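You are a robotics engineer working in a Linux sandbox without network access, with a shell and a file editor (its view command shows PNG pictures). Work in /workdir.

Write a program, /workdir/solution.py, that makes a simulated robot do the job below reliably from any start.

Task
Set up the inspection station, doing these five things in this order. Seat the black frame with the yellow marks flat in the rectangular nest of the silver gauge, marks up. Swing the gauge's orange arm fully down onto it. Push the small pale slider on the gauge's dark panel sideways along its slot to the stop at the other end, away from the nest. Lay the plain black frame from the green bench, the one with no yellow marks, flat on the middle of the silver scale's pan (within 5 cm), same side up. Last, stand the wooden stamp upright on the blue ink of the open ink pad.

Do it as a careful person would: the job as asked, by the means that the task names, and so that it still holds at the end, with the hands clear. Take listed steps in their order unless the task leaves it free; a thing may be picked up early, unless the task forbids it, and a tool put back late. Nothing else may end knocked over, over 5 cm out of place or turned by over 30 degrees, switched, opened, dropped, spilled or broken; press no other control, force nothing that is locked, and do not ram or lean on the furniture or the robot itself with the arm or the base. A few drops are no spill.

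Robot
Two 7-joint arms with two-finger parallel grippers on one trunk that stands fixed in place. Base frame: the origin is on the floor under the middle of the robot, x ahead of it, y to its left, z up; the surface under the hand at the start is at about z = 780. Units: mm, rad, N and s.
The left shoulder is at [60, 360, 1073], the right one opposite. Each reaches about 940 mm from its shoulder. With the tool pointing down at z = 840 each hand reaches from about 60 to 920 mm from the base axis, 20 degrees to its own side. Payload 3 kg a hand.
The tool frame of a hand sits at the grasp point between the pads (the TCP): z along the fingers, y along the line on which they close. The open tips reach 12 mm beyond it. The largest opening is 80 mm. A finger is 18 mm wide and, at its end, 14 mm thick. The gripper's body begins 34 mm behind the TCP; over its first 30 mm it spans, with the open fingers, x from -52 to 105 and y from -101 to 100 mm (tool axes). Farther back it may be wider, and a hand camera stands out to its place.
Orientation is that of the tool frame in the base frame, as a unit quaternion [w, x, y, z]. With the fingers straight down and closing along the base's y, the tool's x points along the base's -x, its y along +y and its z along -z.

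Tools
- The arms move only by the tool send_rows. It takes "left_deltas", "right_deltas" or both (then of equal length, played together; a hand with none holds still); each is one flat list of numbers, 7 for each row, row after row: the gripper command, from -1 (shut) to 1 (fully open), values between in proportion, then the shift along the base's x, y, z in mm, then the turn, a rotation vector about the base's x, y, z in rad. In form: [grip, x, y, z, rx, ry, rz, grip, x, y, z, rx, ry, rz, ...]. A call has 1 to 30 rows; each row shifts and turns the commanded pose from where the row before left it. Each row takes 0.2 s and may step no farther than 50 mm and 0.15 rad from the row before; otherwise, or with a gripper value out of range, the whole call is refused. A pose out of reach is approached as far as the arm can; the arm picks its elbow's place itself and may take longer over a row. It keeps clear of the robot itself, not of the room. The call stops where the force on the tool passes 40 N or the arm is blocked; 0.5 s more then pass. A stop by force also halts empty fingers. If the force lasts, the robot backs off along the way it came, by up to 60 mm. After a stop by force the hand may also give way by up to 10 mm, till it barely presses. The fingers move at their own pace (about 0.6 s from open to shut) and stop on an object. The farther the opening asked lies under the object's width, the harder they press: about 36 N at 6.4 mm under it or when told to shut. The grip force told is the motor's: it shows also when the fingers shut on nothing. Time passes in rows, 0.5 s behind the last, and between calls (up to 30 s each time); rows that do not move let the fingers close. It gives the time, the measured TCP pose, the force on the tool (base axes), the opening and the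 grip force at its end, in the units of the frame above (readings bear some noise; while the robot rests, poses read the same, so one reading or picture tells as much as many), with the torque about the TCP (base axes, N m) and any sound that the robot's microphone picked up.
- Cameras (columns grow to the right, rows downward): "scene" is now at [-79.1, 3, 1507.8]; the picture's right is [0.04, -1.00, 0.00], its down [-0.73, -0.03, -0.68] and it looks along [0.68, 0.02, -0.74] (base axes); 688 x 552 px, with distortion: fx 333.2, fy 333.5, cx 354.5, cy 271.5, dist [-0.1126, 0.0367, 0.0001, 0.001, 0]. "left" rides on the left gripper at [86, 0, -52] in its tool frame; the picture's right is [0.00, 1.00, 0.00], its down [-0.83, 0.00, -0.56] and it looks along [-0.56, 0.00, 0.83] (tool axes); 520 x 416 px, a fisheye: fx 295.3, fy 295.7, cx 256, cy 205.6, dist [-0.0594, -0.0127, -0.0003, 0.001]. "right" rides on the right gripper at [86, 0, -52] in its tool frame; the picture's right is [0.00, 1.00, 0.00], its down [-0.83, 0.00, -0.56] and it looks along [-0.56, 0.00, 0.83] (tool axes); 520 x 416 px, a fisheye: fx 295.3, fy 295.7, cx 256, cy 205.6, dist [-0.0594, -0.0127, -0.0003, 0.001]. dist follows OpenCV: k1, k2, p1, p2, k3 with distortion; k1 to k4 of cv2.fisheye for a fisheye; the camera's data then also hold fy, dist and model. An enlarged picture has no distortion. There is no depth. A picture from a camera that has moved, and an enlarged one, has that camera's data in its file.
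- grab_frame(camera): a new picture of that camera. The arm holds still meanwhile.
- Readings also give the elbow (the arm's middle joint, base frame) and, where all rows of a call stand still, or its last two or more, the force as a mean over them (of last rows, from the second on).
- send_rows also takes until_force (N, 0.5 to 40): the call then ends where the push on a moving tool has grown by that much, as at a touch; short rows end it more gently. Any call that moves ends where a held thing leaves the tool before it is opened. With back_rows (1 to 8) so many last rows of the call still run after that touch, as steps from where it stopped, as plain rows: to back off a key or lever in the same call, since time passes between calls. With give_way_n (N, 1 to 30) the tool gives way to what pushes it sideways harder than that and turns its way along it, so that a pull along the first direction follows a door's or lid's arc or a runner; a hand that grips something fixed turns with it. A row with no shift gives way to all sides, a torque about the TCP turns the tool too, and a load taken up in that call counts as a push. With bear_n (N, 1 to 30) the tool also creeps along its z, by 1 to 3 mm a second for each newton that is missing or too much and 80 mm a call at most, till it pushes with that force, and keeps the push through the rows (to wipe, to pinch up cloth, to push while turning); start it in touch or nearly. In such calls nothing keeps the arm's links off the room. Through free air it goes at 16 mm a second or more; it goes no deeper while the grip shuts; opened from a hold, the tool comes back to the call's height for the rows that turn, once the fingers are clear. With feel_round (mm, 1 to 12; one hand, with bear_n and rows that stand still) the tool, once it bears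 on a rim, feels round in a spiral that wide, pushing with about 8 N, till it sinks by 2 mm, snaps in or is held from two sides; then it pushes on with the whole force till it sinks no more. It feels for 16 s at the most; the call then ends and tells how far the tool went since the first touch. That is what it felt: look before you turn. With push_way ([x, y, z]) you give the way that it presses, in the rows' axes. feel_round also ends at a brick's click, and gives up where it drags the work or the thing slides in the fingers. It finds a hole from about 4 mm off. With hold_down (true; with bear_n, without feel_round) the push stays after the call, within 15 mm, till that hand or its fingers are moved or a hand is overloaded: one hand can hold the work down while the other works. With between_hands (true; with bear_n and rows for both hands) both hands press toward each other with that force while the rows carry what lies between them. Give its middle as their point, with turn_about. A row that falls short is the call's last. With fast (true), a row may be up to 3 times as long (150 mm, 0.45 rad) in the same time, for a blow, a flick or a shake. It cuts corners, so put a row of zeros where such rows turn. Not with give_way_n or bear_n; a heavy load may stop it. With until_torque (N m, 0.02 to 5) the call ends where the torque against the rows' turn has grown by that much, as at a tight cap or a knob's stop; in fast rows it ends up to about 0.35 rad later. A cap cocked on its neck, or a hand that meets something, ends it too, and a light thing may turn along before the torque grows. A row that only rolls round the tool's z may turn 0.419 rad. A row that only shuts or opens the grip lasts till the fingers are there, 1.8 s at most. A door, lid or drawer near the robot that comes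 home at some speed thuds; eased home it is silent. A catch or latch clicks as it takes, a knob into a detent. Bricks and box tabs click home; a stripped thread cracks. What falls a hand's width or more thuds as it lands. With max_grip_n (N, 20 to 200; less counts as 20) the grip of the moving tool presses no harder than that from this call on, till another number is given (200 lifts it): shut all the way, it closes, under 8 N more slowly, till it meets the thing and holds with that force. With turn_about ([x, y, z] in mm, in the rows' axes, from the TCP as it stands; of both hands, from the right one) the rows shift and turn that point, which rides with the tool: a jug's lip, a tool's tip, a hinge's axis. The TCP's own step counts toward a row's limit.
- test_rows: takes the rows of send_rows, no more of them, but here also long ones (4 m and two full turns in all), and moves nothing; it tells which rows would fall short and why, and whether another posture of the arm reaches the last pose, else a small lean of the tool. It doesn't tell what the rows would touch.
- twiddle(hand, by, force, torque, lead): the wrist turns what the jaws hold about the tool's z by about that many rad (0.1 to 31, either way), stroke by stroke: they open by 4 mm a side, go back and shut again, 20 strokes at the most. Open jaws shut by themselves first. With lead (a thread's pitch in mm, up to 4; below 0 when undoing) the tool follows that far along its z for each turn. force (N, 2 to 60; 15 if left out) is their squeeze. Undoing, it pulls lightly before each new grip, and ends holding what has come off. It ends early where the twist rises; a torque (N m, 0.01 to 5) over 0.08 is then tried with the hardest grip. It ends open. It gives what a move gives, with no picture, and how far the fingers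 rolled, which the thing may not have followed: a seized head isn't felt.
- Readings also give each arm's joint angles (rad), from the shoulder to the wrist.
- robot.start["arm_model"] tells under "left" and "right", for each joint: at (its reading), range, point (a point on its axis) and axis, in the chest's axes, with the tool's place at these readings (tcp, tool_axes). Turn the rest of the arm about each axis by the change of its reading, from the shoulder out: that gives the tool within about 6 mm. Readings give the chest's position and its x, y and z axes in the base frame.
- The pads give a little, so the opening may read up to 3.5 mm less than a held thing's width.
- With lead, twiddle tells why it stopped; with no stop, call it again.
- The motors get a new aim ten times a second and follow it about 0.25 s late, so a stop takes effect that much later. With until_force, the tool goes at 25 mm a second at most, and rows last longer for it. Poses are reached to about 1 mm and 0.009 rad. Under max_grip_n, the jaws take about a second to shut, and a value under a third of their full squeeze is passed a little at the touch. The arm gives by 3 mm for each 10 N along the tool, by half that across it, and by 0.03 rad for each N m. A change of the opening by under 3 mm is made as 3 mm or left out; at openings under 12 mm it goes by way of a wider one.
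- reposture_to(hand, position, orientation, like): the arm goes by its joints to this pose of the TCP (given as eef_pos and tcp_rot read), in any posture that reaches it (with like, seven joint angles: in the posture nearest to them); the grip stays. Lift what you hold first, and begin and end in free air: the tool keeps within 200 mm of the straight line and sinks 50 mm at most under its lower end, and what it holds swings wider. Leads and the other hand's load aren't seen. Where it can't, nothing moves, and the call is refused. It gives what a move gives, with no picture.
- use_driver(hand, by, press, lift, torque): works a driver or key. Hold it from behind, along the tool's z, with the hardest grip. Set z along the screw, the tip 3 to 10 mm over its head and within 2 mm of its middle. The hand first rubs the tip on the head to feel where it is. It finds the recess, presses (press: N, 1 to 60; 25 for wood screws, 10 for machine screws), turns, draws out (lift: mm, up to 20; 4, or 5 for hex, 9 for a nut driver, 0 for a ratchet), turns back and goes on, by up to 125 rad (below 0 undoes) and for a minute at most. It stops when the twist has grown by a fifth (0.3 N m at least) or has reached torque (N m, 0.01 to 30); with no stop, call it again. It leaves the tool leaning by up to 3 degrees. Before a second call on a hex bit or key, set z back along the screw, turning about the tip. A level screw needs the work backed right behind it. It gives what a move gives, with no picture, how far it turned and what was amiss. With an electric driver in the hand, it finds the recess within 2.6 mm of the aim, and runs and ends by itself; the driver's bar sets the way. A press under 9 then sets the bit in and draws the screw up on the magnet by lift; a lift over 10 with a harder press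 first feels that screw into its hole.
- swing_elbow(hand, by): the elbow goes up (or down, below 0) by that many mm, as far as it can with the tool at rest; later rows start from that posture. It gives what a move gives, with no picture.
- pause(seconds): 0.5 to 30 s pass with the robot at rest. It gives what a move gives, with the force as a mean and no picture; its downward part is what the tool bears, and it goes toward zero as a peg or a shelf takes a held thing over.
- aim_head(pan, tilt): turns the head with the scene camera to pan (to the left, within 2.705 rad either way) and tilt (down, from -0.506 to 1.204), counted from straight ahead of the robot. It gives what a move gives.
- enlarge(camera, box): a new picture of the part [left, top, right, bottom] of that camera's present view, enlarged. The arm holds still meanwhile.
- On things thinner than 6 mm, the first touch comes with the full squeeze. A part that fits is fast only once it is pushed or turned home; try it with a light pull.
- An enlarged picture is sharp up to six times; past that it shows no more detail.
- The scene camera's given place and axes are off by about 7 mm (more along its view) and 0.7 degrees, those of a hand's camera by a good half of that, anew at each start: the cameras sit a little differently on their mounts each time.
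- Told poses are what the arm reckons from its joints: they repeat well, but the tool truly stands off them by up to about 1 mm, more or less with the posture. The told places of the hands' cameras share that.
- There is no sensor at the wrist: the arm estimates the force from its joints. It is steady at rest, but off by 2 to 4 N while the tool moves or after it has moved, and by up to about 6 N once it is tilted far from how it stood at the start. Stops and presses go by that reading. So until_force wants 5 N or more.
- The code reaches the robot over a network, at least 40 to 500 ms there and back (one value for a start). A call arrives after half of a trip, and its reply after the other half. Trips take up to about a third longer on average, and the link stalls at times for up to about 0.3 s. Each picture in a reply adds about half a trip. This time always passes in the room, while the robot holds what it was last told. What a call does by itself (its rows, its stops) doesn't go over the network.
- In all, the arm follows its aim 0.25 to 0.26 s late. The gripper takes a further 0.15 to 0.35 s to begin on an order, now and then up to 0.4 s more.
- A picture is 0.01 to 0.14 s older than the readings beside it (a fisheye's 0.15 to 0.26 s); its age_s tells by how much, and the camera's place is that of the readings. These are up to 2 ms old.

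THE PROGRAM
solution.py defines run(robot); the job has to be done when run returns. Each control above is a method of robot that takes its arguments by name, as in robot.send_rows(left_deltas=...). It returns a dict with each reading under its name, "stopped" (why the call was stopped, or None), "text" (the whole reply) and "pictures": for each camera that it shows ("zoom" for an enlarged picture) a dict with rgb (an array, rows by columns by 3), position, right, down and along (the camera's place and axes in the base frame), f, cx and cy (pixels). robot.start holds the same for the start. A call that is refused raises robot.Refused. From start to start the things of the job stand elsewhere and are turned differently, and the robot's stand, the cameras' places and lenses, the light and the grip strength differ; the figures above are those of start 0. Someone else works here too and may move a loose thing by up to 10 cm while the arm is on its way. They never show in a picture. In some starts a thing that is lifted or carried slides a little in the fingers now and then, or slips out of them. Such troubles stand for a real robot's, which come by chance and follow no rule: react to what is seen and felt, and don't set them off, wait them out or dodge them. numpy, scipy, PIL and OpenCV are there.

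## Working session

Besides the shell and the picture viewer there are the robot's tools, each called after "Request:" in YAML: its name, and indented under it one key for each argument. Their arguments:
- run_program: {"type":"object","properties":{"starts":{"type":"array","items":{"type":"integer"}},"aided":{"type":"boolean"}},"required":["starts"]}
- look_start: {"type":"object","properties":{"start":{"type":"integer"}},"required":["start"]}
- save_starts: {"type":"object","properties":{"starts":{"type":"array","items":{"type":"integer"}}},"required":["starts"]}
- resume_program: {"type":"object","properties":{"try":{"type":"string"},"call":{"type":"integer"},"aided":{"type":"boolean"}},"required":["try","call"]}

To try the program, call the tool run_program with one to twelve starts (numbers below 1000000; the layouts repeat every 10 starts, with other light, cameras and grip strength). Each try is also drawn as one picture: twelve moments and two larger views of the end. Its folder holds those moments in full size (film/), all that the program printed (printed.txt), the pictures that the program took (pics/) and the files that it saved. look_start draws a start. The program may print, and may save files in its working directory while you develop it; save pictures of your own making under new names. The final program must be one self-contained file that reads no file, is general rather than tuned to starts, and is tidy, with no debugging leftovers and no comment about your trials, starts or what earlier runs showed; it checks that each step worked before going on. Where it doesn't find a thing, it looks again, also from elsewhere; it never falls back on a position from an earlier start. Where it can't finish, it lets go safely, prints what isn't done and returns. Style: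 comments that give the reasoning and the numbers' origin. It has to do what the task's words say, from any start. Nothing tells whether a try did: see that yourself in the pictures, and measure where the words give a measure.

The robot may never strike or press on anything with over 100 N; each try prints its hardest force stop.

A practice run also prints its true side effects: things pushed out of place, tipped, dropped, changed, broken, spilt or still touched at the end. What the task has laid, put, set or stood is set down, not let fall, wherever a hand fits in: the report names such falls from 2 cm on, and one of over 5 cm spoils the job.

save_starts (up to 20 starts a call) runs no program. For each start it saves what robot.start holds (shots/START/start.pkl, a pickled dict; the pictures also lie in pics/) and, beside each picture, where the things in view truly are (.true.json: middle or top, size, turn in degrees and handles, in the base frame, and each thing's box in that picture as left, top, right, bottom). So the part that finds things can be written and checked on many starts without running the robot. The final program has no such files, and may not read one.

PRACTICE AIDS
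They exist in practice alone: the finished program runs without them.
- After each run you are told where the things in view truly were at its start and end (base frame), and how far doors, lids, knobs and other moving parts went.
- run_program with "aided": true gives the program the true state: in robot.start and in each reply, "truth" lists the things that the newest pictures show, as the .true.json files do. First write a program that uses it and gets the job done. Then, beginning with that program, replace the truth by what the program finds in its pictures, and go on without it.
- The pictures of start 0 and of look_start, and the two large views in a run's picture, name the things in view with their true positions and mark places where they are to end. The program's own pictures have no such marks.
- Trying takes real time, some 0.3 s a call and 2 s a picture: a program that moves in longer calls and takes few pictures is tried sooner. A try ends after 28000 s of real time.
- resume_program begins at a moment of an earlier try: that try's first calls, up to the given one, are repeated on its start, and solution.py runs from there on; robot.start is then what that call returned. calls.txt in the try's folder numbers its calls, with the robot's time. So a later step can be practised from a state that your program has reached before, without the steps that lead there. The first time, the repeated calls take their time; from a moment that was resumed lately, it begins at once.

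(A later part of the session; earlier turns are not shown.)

View /workdir/w/m0.png

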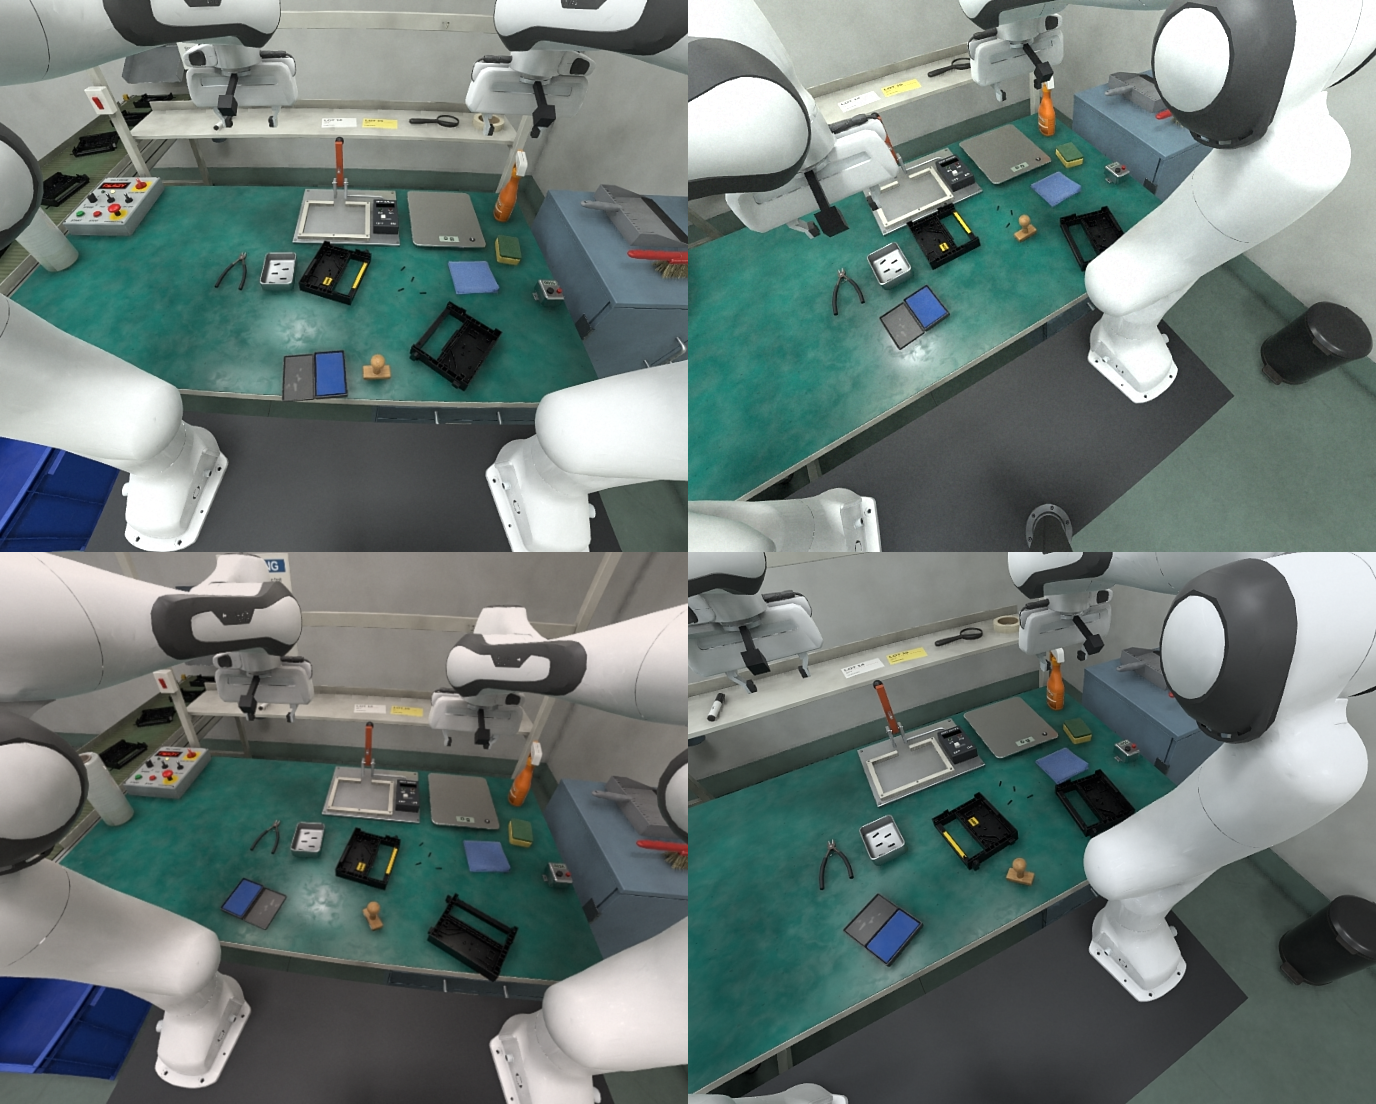

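View /workdir/w/m1.png

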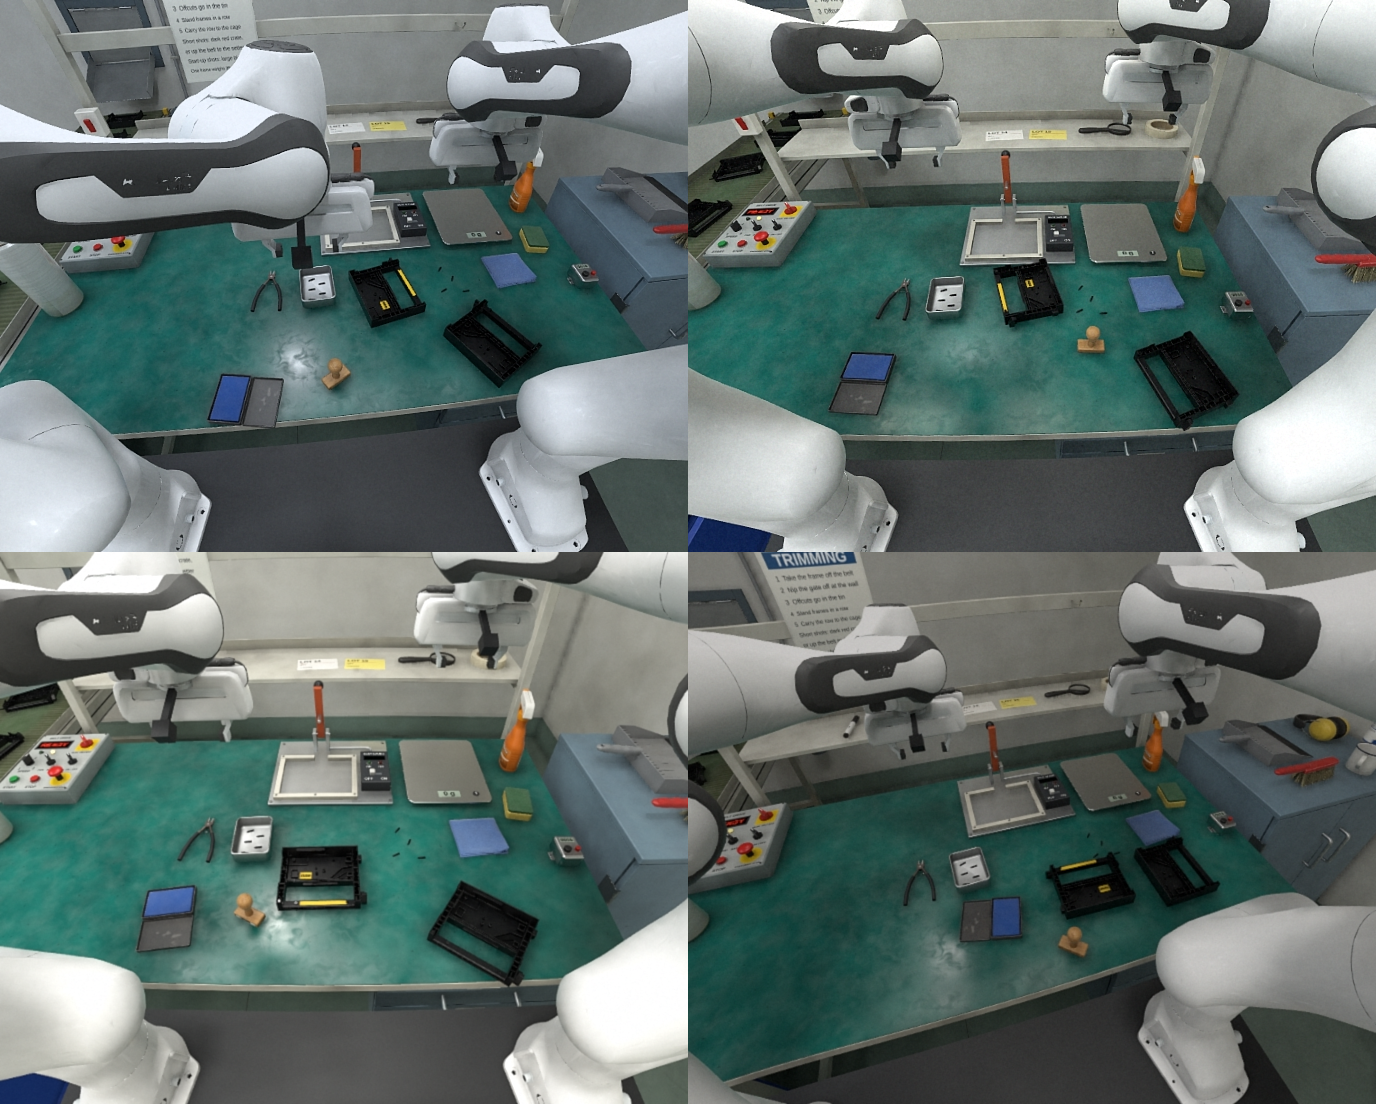

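View /workdir/w/m2.png

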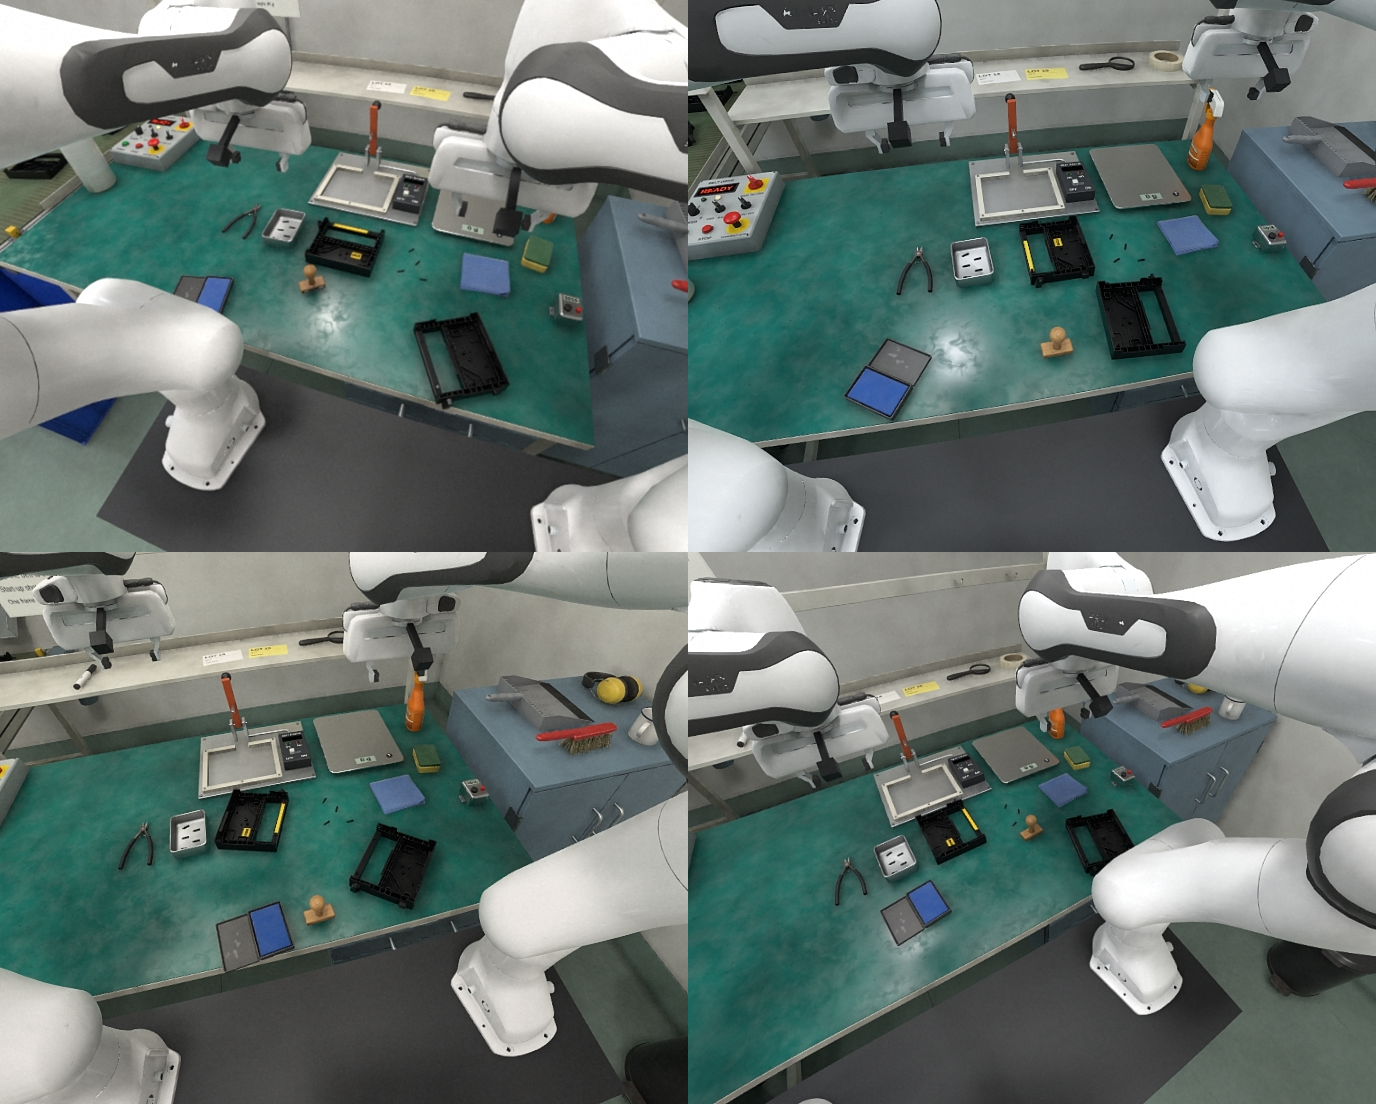

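```bash
cd /workdir; python3 -c "
import json,pickle
for i in range(20):
    s=pickle.load(open(f'shots/{i}/start.pkl','rb'))
    print('---',i,s['left_eef_pos'],s['right_eef_pos'],s['head pan, tilt'],s['chest position'],s['pictures']['scene']['position'],s['pictures']['scene']['f'],s['pictures']['left']['f'])
    for t in json.load(open(f'shots/{i}/pics/000_scene.true.json'))['things']:
        if t['name'] in('plastic offcut',):continue
        print('   ',t['name'][:14].ljust(14),t.get('centre',t.get('top')),t.get('size',''),t.get('yaw',''),t.get('handles',''),t.get('pivot',''),t.get('axis',''),t.get('now',''),t.get('shut_open',''))
"
```

```text
--- 0 [575.9, 233.9, 1221.0] [548.2, -280.1, 1228.4] [0.035, 0.826] [-0.1, 0.0, 1072.9] [ -79.1    3.  1507.8] 333.2 295.3
    yellow-marked  [565.0, 70.0, 798.0] [190.0, 150.0, 36.0] 162.0     
    gauge nest     [785.0, 92.0, 792.0] [196.0, 156.0] -90.0     
    gauge arm      [922.0, 85.0, 935.0]   [[946.0, 85.0, 994.0]] [925.0, 85.0, 847.0] [0.0, 1.0, 0.0] 85.0 [0.0, 108.0]
    gauge switch   [760.0, -62.0, 833.0]   [[760.0, -62.0, 834.0]]  [0.0, -1.0, 0.0] 0.0 [0.0, 18.0]
    plastic frame  [333.0, -229.0, 798.0] [190.0, 150.0, 36.0] -39.0     
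    kitchen scale  [838.0, -270.0, 798.0] [206.0, 210.0] -90.0     
    rubber stamp   [260.0, -40.0, 819.0] [62.0, 32.0, 78.0] 94.0 [[260.0, -40.0, 841.0]]    
    ink pad        [253.0, 65.0, 794.0] [96.0, 58.0] 7.0     
    offcut tin     [550.0, 235.0, 797.0] [90.0, 120.0, 35.0] -87.0     
    blue wiping cl [565.0, -320.0, 783.0]       
--- 1 [334.1, 29.7, 1172.0] [522.7, -385.6, 1161.2] [-0.583, 0.97] [0.1, -0.0, 1072.8] [-100.4  -41.8 1496.1] 327.5 295.3
    yellow-marked  [581.0, -131.0, 798.0] [190.0, 150.0, 36.0] -179.0     
    gauge nest     [785.0, -108.0, 792.0] [196.0, 156.0] -90.0     
    gauge arm      [922.0, -115.0, 935.0]   [[946.0, -115.0, 994.0]] [925.0, -115.0, 847.0] [0.0, 1.0, 0.0] 85.0 [0.0, 108.0]
    gauge switch   [760.0, -262.0, 833.0]   [[760.0, -262.0, 834.0]]  [0.0, -1.0, 0.0] 0.0 [0.0, 18.0]
    plastic frame  [315.0, -483.0, 798.0] [190.0, 150.0, 36.0] -15.0     
    kitchen scale  [838.0, -470.0, 798.0] [206.0, 210.0] -90.0     
    rubber stamp   [449.0, -333.0, 819.0] [62.0, 32.0, 78.0] 95.0 [[449.0, -333.0, 841.0]]    
    ink pad        [382.0, 0.0, 794.0] [96.0, 58.0] 8.0     
    ink pad        [377.0, 36.0, 788.0] [110.0, 144.0, 16.0] 8.0     
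    blue wiping cl [565.0, -520.0, 783.0]       
    kitchen scale  [707.0, -544.0, 799.0]   [[707.0, -544.0, 801.0]]  [0.0, 0.0, -1.0] -0.0 [0.0, 2.0]
    offcut tin     [550.0, 35.0, 797.0] [90.0, 120.0, 35.0] -87.0     
--- 2 [532.3, 275.8, 1218.2] [598.2, -176.7, 1148.3] [0.126, 0.782] [0.1, 0.0, 1073.0] [ -77.4   10.9 1511.6] 310.7 295.3
    yellow-marked  [513.0, 37.0, 798.0] [190.0, 150.0, 36.0] 168.0     
    gauge nest     [785.0, 92.0, 792.0] [196.0, 156.0] -90.0     
    gauge arm      [922.0, 85.0, 935.0]   [[946.0, 85.0, 994.0]] [925.0, 85.0, 847.0] [0.0, 1.0, 0.0] 85.0 [0.0, 108.0]
    gauge switch   [760.0, -62.0, 833.0]   [[760.0, -62.0, 834.0]]  [0.0, -1.0, 0.0] 0.0 [0.0, 18.0]
    plastic frame  [294.0, -235.0, 798.0] [190.0, 150.0, 36.0] -120.0     
    kitchen scale  [838.0, -270.0, 798.0] [206.0, 210.0] -90.0     
    rubber stamp   [310.0, 12.0, 819.0] [62.0, 32.0, 78.0] -149.0 [[310.0, 12.0, 841.0]]    
    ink pad        [323.0, 369.0, 794.0] [96.0, 58.0] 165.0     
    blue wiping cl [565.0, -320.0, 783.0]       
    kitchen scale  [707.0, -345.0, 799.0]   [[707.0, -345.0, 801.0]]  [0.0, 0.0, -1.0] -0.0 [0.0, 2.0]
    offcut tin     [550.0, 235.0, 797.0] [90.0, 120.0, 35.0] -87.0     
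    kitchen scale  [820.0, -270.0, 789.0] [230.0, 290.0, 18.0] -90.0     
--- 3 [645.0, 70.2, 1210.3] [500.8, -462.0, 1159.9] [-0.546, 0.913] [-0.0, 0.2, 1073.0] [ -95.8  -41.5 1500.6] 347.7 295.3
    yellow-marked  [456.0, -184.0, 798.0] [190.0, 150.0, 36.0] 9.0     
    gauge nest     [785.0, -108.0, 792.0] [196.0, 156.0] -90.0     
    gauge arm      [922.0, -115.0, 935.0]   [[946.0, -115.0, 994.0]] [925.0, -115.0, 847.0] [0.0, 1.0, 0.0] 85.0 [0.0, 108.0]
    gauge switch   [760.0, -262.0, 833.0]   [[760.0, -262.0, 834.0]]  [0.0, -1.0, 0.0] 0.0 [0.0, 18.0]
    plastic frame  [376.0, -503.0, 798.0] [190.0, 150.0, 36.0] -5.0     
    kitchen scale  [838.0, -470.0, 798.0] [206.0, 210.0] -90.0     
    rubber stamp   [282.0, -218.0, 819.0] [62.0, 32.0, 78.0] 44.0 [[282.0, -218.0, 841.0]]    
    ink pad        [293.0, 87.0, 794.0] [96.0, 58.0] -62.0     
    blue wiping cl [565.0, -520.0, 783.0]       
    count key      [487.0, -709.0, 824.0]     [0.0, 0.0, -1.0] -0.0 [0.0, 5.0]
    kitchen scale  [707.0, -544.0, 799.0]   [[707.0, -544.0, 801.0]]  [0.0, 0.0, -1.0] -0.0 [0.0, 2.0]
--- 4 [334.5, 28.5, 1139.7] [492.3, -306.0, 1150.1] [-0.11, 0.81] [0.1, -0.1, 1073.1] [ -78.7   -9.4 1509.2] 347.8 295.3
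    yellow-marked  [521.0, -144.0, 798.0] [190.0, 150.0, 36.0] -167.0     
    gauge nest     [785.0, -108.0, 792.0] [196.0, 156.0] -90.0     
    gauge arm      [922.0, -115.0, 935.0]   [[946.0, -115.0, 994.0]] [925.0, -115.0, 847.0] [0.0, 1.0, 0.0] 85.0 [0.0, 108.0]
    gauge switch   [760.0, -262.0, 833.0]   [[760.0, -262.0, 834.0]]  [0.0, -1.0, 0.0] 0.0 [0.0, 18.0]
    plastic frame  [337.0, -371.0, 798.0] [190.0, 150.0, 36.0] -150.0     
    kitchen scale  [838.0, -470.0, 798.0] [206.0, 210.0] -90.0     
    rubber stamp   [285.0, 3.0, 819.0] [62.0, 32.0, 78.0] 122.0 [[285.0, 3.0, 841.0]]    
    ink pad        [257.0, 236.0, 794.0] [96.0, 58.0] 171.0     
    ink pad        [251.0, 200.0, 788.0] [110.0, 144.0, 16.0] 171.0     
    offcut tin     [550.0, 35.0, 797.0] [90.0, 120.0, 35.0] -87.0     
    blue wiping cl [565.0, -520.0, 783.0]       
    sprue nippers  [563.0, 152.0, 785.0] [150.0, 35.0, 13.0] 6.0     
    black nipper h [556.0, 193.0, 785.0]    [610.0, 165.0, 785.0] [0.0, 0.0, -1.0] 20.0 [0.0, 20.0]
--- 5 [578.8, 236.2, 1171.8] [635.8, -235.2, 1228.4] [-0.023, 0.791] [0.0, -0.1, 1072.9] [ -77.3   -2.1 1510.7] 363.0 295.3
    yellow-marked  [567.0, 24.0, 798.0] [190.0, 150.0, 36.0] 13.0     
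    gauge nest     [785.0, 92.0, 792.0] [196.0, 156.0] -90.0     
    gauge arm      [922.0, 85.0, 935.0]   [[946.0, 85.0, 994.0]] [925.0, 85.0, 847.0] [0.0, 1.0, 0.0] 85.0 [0.0, 108.0]
    gauge switch   [760.0, -62.0, 833.0]   [[760.0, -62.0, 834.0]]  [0.0, -1.0, 0.0] 0.0 [0.0, 18.0]
    plastic frame  [301.0, -321.0, 798.0] [190.0, 150.0, 36.0] 19.0     
    kitchen scale  [838.0, -270.0, 798.0] [206.0, 210.0] -90.0     
    rubber stamp   [398.0, -124.0, 819.0] [62.0, 32.0, 78.0] 87.0 [[398.0, -124.0, 841.0]]    
    ink pad        [350.0, 387.0, 794.0] [96.0, 58.0] 87.0     
    offcut tin     [550.0, 235.0, 797.0] [90.0, 120.0, 35.0] -87.0     
    sprue nippers  [563.0, 352.0, 785.0] [150.0, 35.0, 13.0] 6.0     
    black nipper h [556.0, 393.0, 785.0]    [610.0, 365.0, 785.0] [0.0, 0.0, -1.0] 20.0 [0.0, 20.0]
--- 6 [459.5, 249.4, 1156.8] [610.4, -215.9, 1210.7] [-0.017, 0.794] [-0.1, -0.1, 1073.0] [ -77.3   -1.6 1510.5] 392.5 295.3
    yellow-marked  [436.0, 61.0, 798.0] [190.0, 150.0, 36.0] 91.0     
    gauge nest     [785.0, 92.0, 792.0] [196.0, 156.0] -90.0     
    gauge arm      [922.0, 85.0, 935.0]   [[946.0, 85.0, 994.0]] [925.0, 85.0, 847.0] [0.0, 1.0, 0.0] 85.0 [0.0, 108.0]
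    gauge switch   [760.0, -62.0, 833.0]   [[760.0, -62.0, 834.0]]  [0.0, -1.0, 0.0] 0.0 [0.0, 18.0]
    plastic frame  [295.0, -274.0, 798.0] [190.0, 150.0, 36.0] 55.0     
    kitchen scale  [838.0, -270.0, 798.0] [206.0, 210.0] -90.0     
    rubber stamp   [345.0, 211.0, 819.0] [62.0, 32.0, 78.0] -118.0 [[345.0, 211.0, 841.0]]    
    ink pad        [374.0, 393.0, 794.0] [96.0, 58.0] 98.0     
    offcut tin     [550.0, 235.0, 797.0] [90.0, 120.0, 35.0] -87.0     
    sprue nippers  [563.0, 351.0, 785.0] [150.0, 35.0, 13.0] 6.0     
    black nipper h [556.0, 393.0, 785.0]    [610.0, 365.0, 785.0] [0.0, 0.0, -1.0] 20.0 [0.0, 20.0]
    ink pad        [338.0, 388.0, 788.0] [110.0, 144.0, 16.0] 98.0     
--- 7 [631.1, 26.5, 1125.1] [418.5, -393.4, 1217.9] [-0.297, 0.763] [-0.1, -0.0, 1073.0] [ -79.7  -25.8 1513.2] 352.0 295.3
    yellow-marked  [415.0, -296.0, 798.0] [190.0, 150.0, 36.0] -92.0     
    gauge nest     [785.0, -158.0, 792.0] [196.0, 156.0] -90.0     
    gauge arm      [922.0, -165.0, 935.0]   [[946.0, -165.0, 994.0]] [925.0, -165.0, 847.0] [0.0, 1.0, 0.0] 85.0 [0.0, 108.0]
    gauge switch   [760.0, -312.0, 833.0]   [[760.0, -312.0, 834.0]]  [0.0, -1.0, 0.0] 0.0 [0.0, 18.0]
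    plastic frame  [395.0, -535.0, 798.0] [190.0, 150.0, 36.0] -179.0     
    kitchen scale  [838.0, -520.0, 798.0] [206.0, 210.0] -90.0     
    rubber stamp   [270.0, -202.0, 819.0] [62.0, 32.0, 78.0] 49.0 [[270.0, -202.0, 841.0]]    
    ink pad        [387.0, -76.0, 794.0] [96.0, 58.0] -13.0     
    offcut tin     [550.0, -15.0, 797.0] [90.0, 120.0, 35.0] -87.0     
    sprue nippers  [563.0, 101.0, 785.0] [150.0, 35.0, 13.0] 6.0     
    black nipper h [556.0, 143.0, 785.0]    [610.0, 115.0, 785.0] [0.0, 0.0, -1.0] 20.0 [0.0, 20.0]
--- 8 [379.4, 351.7, 1143.9] [332.5, -48.7, 1165.4] [0.307, 0.895] [-0.1, 0.0, 1073.0] [ -87.    24.5 1502. ] 360.6 295.3
    yellow-marked  [540.0, 257.0, 798.0] [190.0, 150.0, 36.0] -90.0     
    gauge nest     [785.0, 292.0, 792.0] [196.0, 156.0] -90.0     
    gauge arm      [922.0, 285.0, 935.0]   [[946.0, 285.0, 994.0]] [925.0, 285.0, 847.0] [0.0, 1.0, 0.0] 85.0 [0.0, 108.0]
    gauge switch   [760.0, 138.0, 833.0]   [[760.0, 138.0, 834.0]]  [0.0, -1.0, 0.0] 0.0 [0.0, 18.0]
    plastic frame  [301.0, -85.0, 798.0] [190.0, 150.0, 36.0] 28.0     
    kitchen scale  [838.0, -70.0, 798.0] [206.0, 210.0] -90.0     
    rubber stamp   [395.0, 290.0, 819.0] [62.0, 32.0, 78.0] -52.0 [[395.0, 290.0, 841.0]]    
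    ink pad        [290.0, 511.0, 794.0] [96.0, 58.0] 13.0     
    offcut tin     [550.0, 435.0, 797.0] [90.0, 120.0, 35.0] -87.0     
    ink pad        [282.0, 546.0, 788.0] [110.0, 144.0, 16.0] 13.0     
    sprue nippers  [563.0, 552.0, 785.0] [150.0, 35.0, 13.0] 6.0     
--- 9 [477.2, 85.9, 1173.0] [505.8, -456.2, 1198.2] [-0.176, 0.871] [-0.1, -0.0, 1073.0] [ -82.9  -14.4 1504. ] 402.1 295.3
    yellow-marked  [553.0, -166.0, 798.0] [190.0, 150.0, 36.0] 1.0     
    gauge nest     [785.0, -108.0, 792.0] [196.0, 156.0] -90.0     
    gauge arm      [922.0, -115.0, 935.0]   [[946.0, -115.0, 994.0]] [925.0, -115.0, 847.0] [0.0, 1.0, 0.0] 85.0 [0.0, 108.0]
    gauge switch   [760.0, -262.0, 833.0]   [[760.0, -262.0, 834.0]]  [0.0, -1.0, 0.0] 0.0 [0.0, 18.0]
    plastic frame  [344.0, -303.0, 798.0] [190.0, 150.0, 36.0] 176.0     
    kitchen scale  [838.0, -470.0, 798.0] [206.0, 210.0] -90.0     
    rubber stamp   [296.0, -116.0, 819.0] [62.0, 32.0, 78.0] 92.0 [[296.0, -116.0, 841.0]]    
    ink pad        [260.0, 238.0, 794.0] [96.0, 58.0] -121.0     
    offcut tin     [550.0, 35.0, 797.0] [90.0, 120.0, 35.0] -87.0     
    sprue nippers  [563.0, 152.0, 785.0] [150.0, 35.0, 13.0] 6.0     
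    black nipper h [556.0, 193.0, 785.0]    [610.0, 165.0, 785.0] [0.0, 0.0, -1.0] 20.0 [0.0, 20.0]
    blue wiping cl [565.0, -520.0, 783.0]       
--- 10 [657.0, 220.0, 1202.1] [506.4, -266.1, 1172.9] [-0.248, 0.894] [-0.1, -0.1, 1073.1] [ -85.5  -19.8 1502.3] 356.3 295.3
    yellow-marked  [565.0, 70.0, 798.0] [190.0, 150.0, 36.0] 162.0     
    gauge nest     [785.0, 92.0, 792.0] [196.0, 156.0] -90.0     
    gauge arm      [922.0, 85.0, 935.0]   [[946.0, 85.0, 994.0]] [925.0, 85.0, 847.0] [0.0, 1.0, 0.0] 85.0 [0.0, 108.0]
    gauge switch   [760.0, -62.0, 833.0]   [[760.0, -62.0, 834.0]]  [0.0, -1.0, 0.0] 0.0 [0.0, 18.0]
    plastic frame  [332.0, -229.0, 798.0] [190.0, 150.0, 36.0] -39.0     
    kitchen scale  [838.0, -270.0, 798.0] [206.0, 210.0] -90.0     
    rubber stamp   [260.0, -40.0, 819.0] [62.0, 32.0, 78.0] 94.0 [[260.0, -40.0, 841.0]]    
    ink pad        [253.0, 65.0, 794.0] [96.0, 58.0] 7.0     
    blue wiping cl [565.0, -320.0, 783.0]       
    count key      [487.0, -509.0, 824.0]     [0.0, 0.0, -1.0] -0.0 [0.0, 5.0]
--- 11 [483.5, 38.4, 1148.6] [372.8, -374.5, 1182.8] [-0.546, 0.843] [-0.0, 0.0, 1073.2] [ -92.3  -43.6 1506.4] 321.2 295.3
    yellow-marked  [581.0, -131.0, 798.0] [190.0, 150.0, 36.0] -179.0     
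    gauge nest     [785.0, -108.0, 792.0] [196.0, 156.0] -90.0     
    gauge arm      [922.0, -115.0, 935.0]   [[946.0, -115.0, 994.0]] [925.0, -115.0, 847.0] [0.0, 1.0, 0.0] 85.0 [0.0, 108.0]
    gauge switch   [760.0, -262.0, 833.0]   [[760.0, -262.0, 834.0]]  [0.0, -1.0, 0.0] 0.0 [0.0, 18.0]
    plastic frame  [315.0, -483.0, 798.0] [190.0, 150.0, 36.0] -15.0     
    kitchen scale  [838.0, -470.0, 798.0] [206.0, 210.0] -90.0     
    rubber stamp   [449.0, -333.0, 819.0] [62.0, 32.0, 78.0] 95.0 [[449.0, -333.0, 841.0]]    
    ink pad        [382.0, 0.0, 794.0] [96.0, 58.0] 8.0     
    offcut tin     [550.0, 35.0, 797.0] [90.0, 120.0, 35.0] -87.0     
    ink pad        [377.0, 36.0, 788.0] [110.0, 144.0, 16.0] 8.0     
    sprue nippers  [563.0, 152.0, 785.0] [150.0, 35.0, 13.0] 6.0     
    black nipper h [556.0, 193.0, 785.0]    [610.0, 165.0, 785.0] [0.0, 0.0, -1.0] 20.0 [0.0, 20.0]
--- 12 [575.7, 270.9, 1148.3] [557.1, -192.9, 1192.5] [-0.056, 0.794] [-0.0, 0.1, 1073.0] [ -77.5   -4.8 1510.4] 355.4 295.3
    yellow-marked  [513.0, 37.0, 798.0] [190.0, 150.0, 36.0] 168.0     
    gauge nest     [785.0, 92.0, 792.0] [196.0, 156.0] -90.0     
    gauge arm      [922.0, 85.0, 935.0]   [[946.0, 85.0, 994.0]] [925.0, 85.0, 847.0] [0.0, 1.0, 0.0] 85.0 [0.0, 108.0]
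    gauge switch   [760.0, -62.0, 833.0]   [[760.0, -62.0, 834.0]]  [0.0, -1.0, 0.0] 0.0 [0.0, 18.0]
    plastic frame  [294.0, -235.0, 798.0] [190.0, 150.0, 36.0] -120.0     
    kitchen scale  [838.0, -270.0, 798.0] [206.0, 210.0] -90.0     
    rubber stamp   [310.0, 12.0, 819.0] [62.0, 32.0, 78.0] -149.0 [[310.0, 12.0, 841.0]]    
    ink pad        [323.0, 369.0, 794.0] [96.0, 58.0] 165.0     
    offcut tin     [550.0, 235.0, 797.0] [90.0, 120.0, 35.0] -87.0     
    sprue nippers  [563.0, 351.0, 785.0] [150.0, 35.0, 13.0] 6.0     
    black nipper h [556.0, 393.0, 785.0]    [610.0, 365.0, 785.0] [0.0, 0.0, -1.0] 20.0 [0.0, 20.0]
--- 13 [559.1, -2.4, 1232.4] [519.4, -409.6, 1149.9] [-0.298, 0.901] [-0.0, -0.0, 1073.0] [ -87.   -23.7 1501.6] 326.8 295.3
    yellow-marked  [456.0, -184.0, 798.0] [190.0, 150.0, 36.0] 9.0     
    gauge nest     [785.0, -108.0, 792.0] [196.0, 156.0] -90.0     
    gauge arm      [922.0, -115.0, 935.0]   [[946.0, -115.0, 994.0]] [925.0, -115.0, 847.0] [0.0, 1.0, 0.0] 85.0 [0.0, 108.0]
    gauge switch   [760.0, -262.0, 833.0]   [[760.0, -262.0, 834.0]]  [0.0, -1.0, 0.0] 0.0 [0.0, 18.0]
    plastic frame  [376.0, -503.0, 798.0] [190.0, 150.0, 36.0] -5.0     
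    kitchen scale  [838.0, -470.0, 798.0] [206.0, 210.0] -90.0     
    rubber stamp   [282.0, -218.0, 819.0] [62.0, 32.0, 78.0] 44.0 [[282.0, -218.0, 841.0]]    
    ink pad        [293.0, 87.0, 794.0] [96.0, 58.0] -62.0     
    blue wiping cl [565.0, -520.0, 783.0]       
    kitchen scale  [707.0, -544.0, 799.0]   [[707.0, -544.0, 801.0]]  [0.0, 0.0, -1.0] -0.0 [0.0, 2.0]
    count key      [487.0, -709.0, 824.0]     [0.0, 0.0, -1.0] -0.0 [0.0, 5.0]
    offcut tin     [550.0, 35.0, 797.0] [90.0, 120.0, 35.0] -87.0     
--- 14 [552.9, 138.5, 1188.9] [506.5, -406.3, 1170.8] [-0.14, 0.845] [0.0, -0.1, 1073.0] [ -80.9  -11.6 1506.2] 404.5 295.3
    yellow-marked  [521.0, -144.0, 798.0] [190.0, 150.0, 36.0] -167.0     
    gauge nest     [785.0, -108.0, 792.0] [196.0, 156.0] -90.0     
    gauge arm      [922.0, -115.0, 935.0]   [[946.0, -115.0, 994.0]] [925.0, -115.0, 847.0] [0.0, 1.0, 0.0] 85.0 [0.0, 108.0]
    gauge switch   [760.0, -262.0, 833.0]   [[760.0, -262.0, 834.0]]  [0.0, -1.0, 0.0] 0.0 [0.0, 18.0]
    plastic frame  [337.0, -371.0, 798.0] [190.0, 150.0, 36.0] -150.0     
    kitchen scale  [838.0, -470.0, 798.0] [206.0, 210.0] -90.0     
    rubber stamp   [285.0, 3.0, 819.0] [62.0, 32.0, 78.0] 122.0 [[285.0, 3.0, 841.0]]    
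    ink pad        [257.0, 236.0, 794.0] [96.0, 58.0] 171.0     
    sprue nippers  [563.0, 152.0, 785.0] [150.0, 35.0, 13.0] 6.0     
    blue wiping cl [565.0, -520.0, 783.0]       
    black nipper h [556.0, 193.0, 785.0]    [610.0, 165.0, 785.0] [0.0, 0.0, -1.0] 20.0 [0.0, 20.0]
    offcut tin     [550.0, 35.0, 797.0] [90.0, 120.0, 35.0] -87.0     
--- 15 [537.5, 189.9, 1196.2] [658.8, -226.6, 1202.4] [-0.014, 0.885] [-0.1, -0.1, 1073.1] [-8.2400e+01 -1.1000e+00  1.5029e+03] 378.3 295.3
    yellow-marked  [567.0, 24.0, 798.0] [190.0, 150.0, 36.0] 13.0     
    gauge nest     [785.0, 92.0, 792.0] [196.0, 156.0] -90.0     
    gauge arm      [922.0, 85.0, 935.0]   [[946.0, 85.0, 994.0]] [925.0, 85.0, 847.0] [0.0, 1.0, 0.0] 85.0 [0.0, 108.0]
    gauge switch   [760.0, -62.0, 833.0]   [[760.0, -62.0, 834.0]]  [0.0, -1.0, 0.0] 0.0 [0.0, 18.0]
    plastic frame  [301.0, -321.0, 798.0] [190.0, 150.0, 36.0] 19.0     
    kitchen scale  [838.0, -270.0, 798.0] [206.0, 210.0] -90.0     
    rubber stamp   [398.0, -124.0, 819.0] [62.0, 32.0, 78.0] 87.0 [[398.0, -124.0, 841.0]]    
    ink pad        [350.0, 387.0, 794.0] [96.0, 58.0] 87.0     
    offcut tin     [550.0, 235.0, 797.0] [90.0, 120.0, 35.0] -87.0     
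    kitchen scale  [707.0, -345.0, 799.0]   [[707.0, -345.0, 801.0]]  [0.0, 0.0, -1.0] -0.0 [0.0, 2.0]
    small spray bo [900.0, -491.0, 960.0]   [[907.0, -492.0, 955.0]] [896.0, -490.0, 983.0] [0.17, 0.98, 0.0] -0.0 [0.0, 20.0]
--- 16 [511.8, 288.7, 1181.6] [522.1, -232.7, 1204.6] [-0.051, 0.911] [0.0, -0.1, 1073.1] [ -84.1   -4.1 1500.8] 324.4 295.3
    yellow-marked  [436.0, 61.0, 798.0] [190.0, 150.0, 36.0] 91.0     
    gauge nest     [785.0, 92.0, 792.0] [196.0, 156.0] -90.0     
    gauge arm      [922.0, 85.0, 935.0]   [[946.0, 85.0, 994.0]] [925.0, 85.0, 847.0] [0.0, 1.0, 0.0] 85.0 [0.0, 108.0]
    gauge switch   [760.0, -62.0, 833.0]   [[760.0, -62.0, 834.0]]  [0.0, -1.0, 0.0] 0.0 [0.0, 18.0]
    plastic frame  [295.0, -274.0, 798.0] [190.0, 150.0, 36.0] 55.0     
    kitchen scale  [838.0, -270.0, 798.0] [206.0, 210.0] -90.0     
    rubber stamp   [345.0, 211.0, 819.0] [62.0, 32.0, 78.0] -118.0 [[345.0, 211.0, 841.0]]    
    ink pad        [374.0, 393.0, 794.0] [96.0, 58.0] 98.0     
    offcut tin     [550.0, 235.0, 797.0] [90.0, 120.0, 35.0] -87.0     
    sprue nippers  [563.0, 351.0, 785.0] [150.0, 35.0, 13.0] 6.0     
    black nipper h [556.0, 393.0, 785.0]    [610.0, 365.0, 785.0] [0.0, 0.0, -1.0] 20.0 [0.0, 20.0]
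    blue wiping cl [565.0, -320.0, 783.0]       
    ink pad        [338.0, 388.0, 788.0] [110.0, 144.0, 16.0] 98.0     
--- 17 [485.1, 9.2, 1151.7] [456.7, -430.5, 1159.8] [-0.435, 0.763] [0.0, 0.1, 1073.1] [ -84.   -37.2 1513.2] 396.4 295.3
    yellow-marked  [415.0, -296.0, 798.0] [190.0, 150.0, 36.0] -92.0     
    gauge nest     [785.0, -158.0, 792.0] [196.0, 156.0] -90.0     
    gauge arm      [922.0, -165.0, 935.0]   [[946.0, -165.0, 994.0]] [925.0, -165.0, 847.0] [0.0, 1.0, 0.0] 85.0 [0.0, 108.0]
    gauge switch   [760.0, -312.0, 833.0]   [[760.0, -312.0, 834.0]]  [0.0, -1.0, 0.0] 0.0 [0.0, 18.0]
    plastic frame  [395.0, -535.0, 798.0] [190.0, 150.0, 36.0] -179.0     
    kitchen scale  [838.0, -520.0, 798.0] [206.0, 210.0] -90.0     
    rubber stamp   [270.0, -202.0, 819.0] [62.0, 32.0, 78.0] 49.0 [[270.0, -202.0, 841.0]]    
    ink pad        [387.0, -76.0, 794.0] [96.0, 58.0] -13.0     
    offcut tin     [550.0, -15.0, 797.0] [90.0, 120.0, 35.0] -87.0     
    sprue nippers  [563.0, 102.0, 785.0] [150.0, 35.0, 13.0] 6.0     
    ink pad        [395.0, -41.0, 788.0] [110.0, 144.0, 16.0] -13.0     
    black nipper h [556.0, 143.0, 785.0]    [610.0, 115.0, 785.0] [0.0, 0.0, -1.0] 20.0 [0.0, 20.0]
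    blue wiping cl [565.0, -570.0, 783.0]       
--- 18 [465.5, 353.0, 1128.9] [606.2, -88.9, 1208.9] [0.325, 0.829] [0.0, -0.1, 1073.1] [ -83.7   27.  1507.5] 359.5 295.3
    yellow-marked  [540.0, 257.0, 798.0] [190.0, 150.0, 36.0] -90.0     
    gauge nest     [785.0, 292.0, 792.0] [196.0, 156.0] -90.0     
    gauge arm      [922.0, 285.0, 935.0]   [[946.0, 285.0, 994.0]] [925.0, 285.0, 847.0] [0.0, 1.0, 0.0] 85.0 [0.0, 108.0]
    gauge switch   [760.0, 138.0, 833.0]   [[760.0, 138.0, 834.0]]  [0.0, -1.0, 0.0] 0.0 [0.0, 18.0]
    plastic frame  [301.0, -85.0, 798.0] [190.0, 150.0, 36.0] 28.0     
    kitchen scale  [838.0, -70.0, 798.0] [206.0, 210.0] -90.0     
    rubber stamp   [395.0, 290.0, 819.0] [62.0, 32.0, 78.0] -52.0 [[395.0, 290.0, 841.0]]    
    ink pad        [290.0, 511.0, 794.0] [96.0, 58.0] 13.0     
    offcut tin     [550.0, 435.0, 797.0] [90.0, 120.0, 35.0] -87.0     
    sprue nippers  [563.0, 551.0, 785.0] [150.0, 35.0, 13.0] 6.0     
    ink pad        [282.0, 546.0, 788.0] [110.0, 144.0, 16.0] 13.0     
    kitchen scale  [707.0, -145.0, 799.0]   [[707.0, -145.0, 801.0]]  [0.0, 0.0, -1.0] -0.0 [0.0, 2.0]
    blue wiping cl [565.0, -120.0, 783.0]       
--- 19 [599.2, 95.7, 1161.7] [489.5, -379.2, 1130.3] [-0.002, 0.881] [0.1, 0.1, 1072.8] [-8.2300e+01 -2.0000e-01  1.5031e+03] 301.9 295.3
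    yellow-marked  [553.0, -166.0, 798.0] [190.0, 150.0, 36.0] 1.0     
    gauge nest     [785.0, -108.0, 792.0] [196.0, 156.0] -90.0     
    gauge arm      [922.0, -115.0, 935.0]   [[946.0, -115.0, 994.0]] [925.0, -115.0, 847.0] [0.0, 1.0, 0.0] 85.0 [0.0, 108.0]
    gauge switch   [760.0, -262.0, 833.0]   [[760.0, -262.0, 834.0]]  [0.0, -1.0, 0.0] 0.0 [0.0, 18.0]
    plastic frame  [344.0, -303.0, 798.0] [190.0, 150.0, 36.0] 176.0     
    kitchen scale  [838.0, -470.0, 798.0] [206.0, 210.0] -90.0     
    rubber stamp   [296.0, -116.0, 819.0] [62.0, 32.0, 78.0] 92.0 [[296.0, -116.0, 841.0]]    
    ink pad        [260.0, 238.0, 794.0] [96.0, 58.0] -121.0     
    offcut tin     [550.0, 35.0, 797.0] [90.0, 120.0, 35.0] -87.0     
    blue wiping cl [565.0, -520.0, 783.0]       
```

```bash
cd /workdir; cat > solution.py <<'EOF'
import numpy as np, pickle, os, sys, time
from scipy.spatial.transform import Rotation as Rot

def R_of(q): return Rot.from_quat([q[1],q[2],q[3],q[0]]).as_matrix()
DOWN=np.diag([-1.,1,-1])
def pose(yaw=0,pitch=0):
    return Rot.from_euler('z',yaw,degrees=True).as_matrix()@Rot.from_euler('y',-pitch,degrees=True).as_matrix()@DOWN
class S: pass
def move(robot,h,p,R,g=1,**kw):
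    p0=np.array(S.r[h+'_eef_pos']);R0=R_of(S.r[h+'_tcp_rot'])
    d=np.array(p)-p0; rv=Rot.from_matrix(R@R0.T).as_rotvec()
    n=int(max(1,np.ceil(np.linalg.norm(d)/45),np.ceil(np.linalg.norm(rv)/0.14)))
    rows=[g,*(d/n),*(rv/n)]*n
    S.r=robot.send_rows(**{h+'_deltas':[float(x) for x in rows]},**kw)
    print(S.r['stopped'],S.r[h+'_eef_pos'],p,list(S.r['pictures']))
    return S.r
def proj(c,P):
    d=np.array(P)-c['position']; x,y,z=d@c['right'],d@c['down'],d@c['along']
    if c.get('model')=='fisheye':
        r=np.hypot(x,y); t=np.arctan2(r,z); k=c['dist']; td=t*(1+k[0]*t**2+k[1]*t**4+k[2]*t**6+k[3]*t**8)
        return c['cx']+c['f']*td*x/r, c['cy']+c['fy']*td*y/r
    return c['cx']+c['f']*x/z,c['cy']+c['f']*y/z
def run(robot):
    print(os.getcwd(),os.listdir('.'),sys.version, os.cpu_count())
    S.r=robot.start
    T={t['name']:t for t in robot.start['truth']}
    print(T)
    def zoom(h,P,half):
        c=robot.grab_frame(camera=h)['pictures'][h]
        u,v=proj(c,P)
        r=robot.enlarge(camera=h,box=[int(max(0,u-half)),int(max(0,v-half*.8)),int(min(519,u+half)),int(min(415,v+half*.8))])
        print({k:(v if k!='rgb' else v.shape) for k,v in r['pictures']['zoom'].items()})
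        return r
    r=move(robot,'left',[600,70,1080],pose(0,-25)); print(r['text'])
    r=zoom('left',[565,70,800],125); print(r['text'])
    move(robot,'left',[480,70,960],pose(0,0))
    zoom('left',[565,70,800],150)
    move(robot,'left',[700,70,1020],pose(0,0))
    zoom('left',[800,50,800],170)
    zoom('left',[760,-62,830],50)
    zoom('left',[925,85,900],110)
    move(robot,'left',[740,300,960],pose(-60,25))
    zoom('left',[900,85,900],160)
    move(robot,'left',[560,300,930],pose(-90,10))
    zoom('left',[565,70,800],130)
    move(robot,'left',[500,300,1100],pose(0,0))
    move(robot,'right',[380,-229,1060],pose(0,-25))
    zoom('right',[333,-229,800],135)
    move(robot,'right',[290,-20,1000],pose(0,-10))
    zoom('right',[260,20,800],150)
    move(robot,'right',[300,-200,950],pose(90,10))
    zoom('right',[260,-40,820],70)
    move(robot,'right',[740,-270,1050],pose(0,0))
    zoom('right',[820,-270,800],170)
EOF
```

```text
(no output)
```

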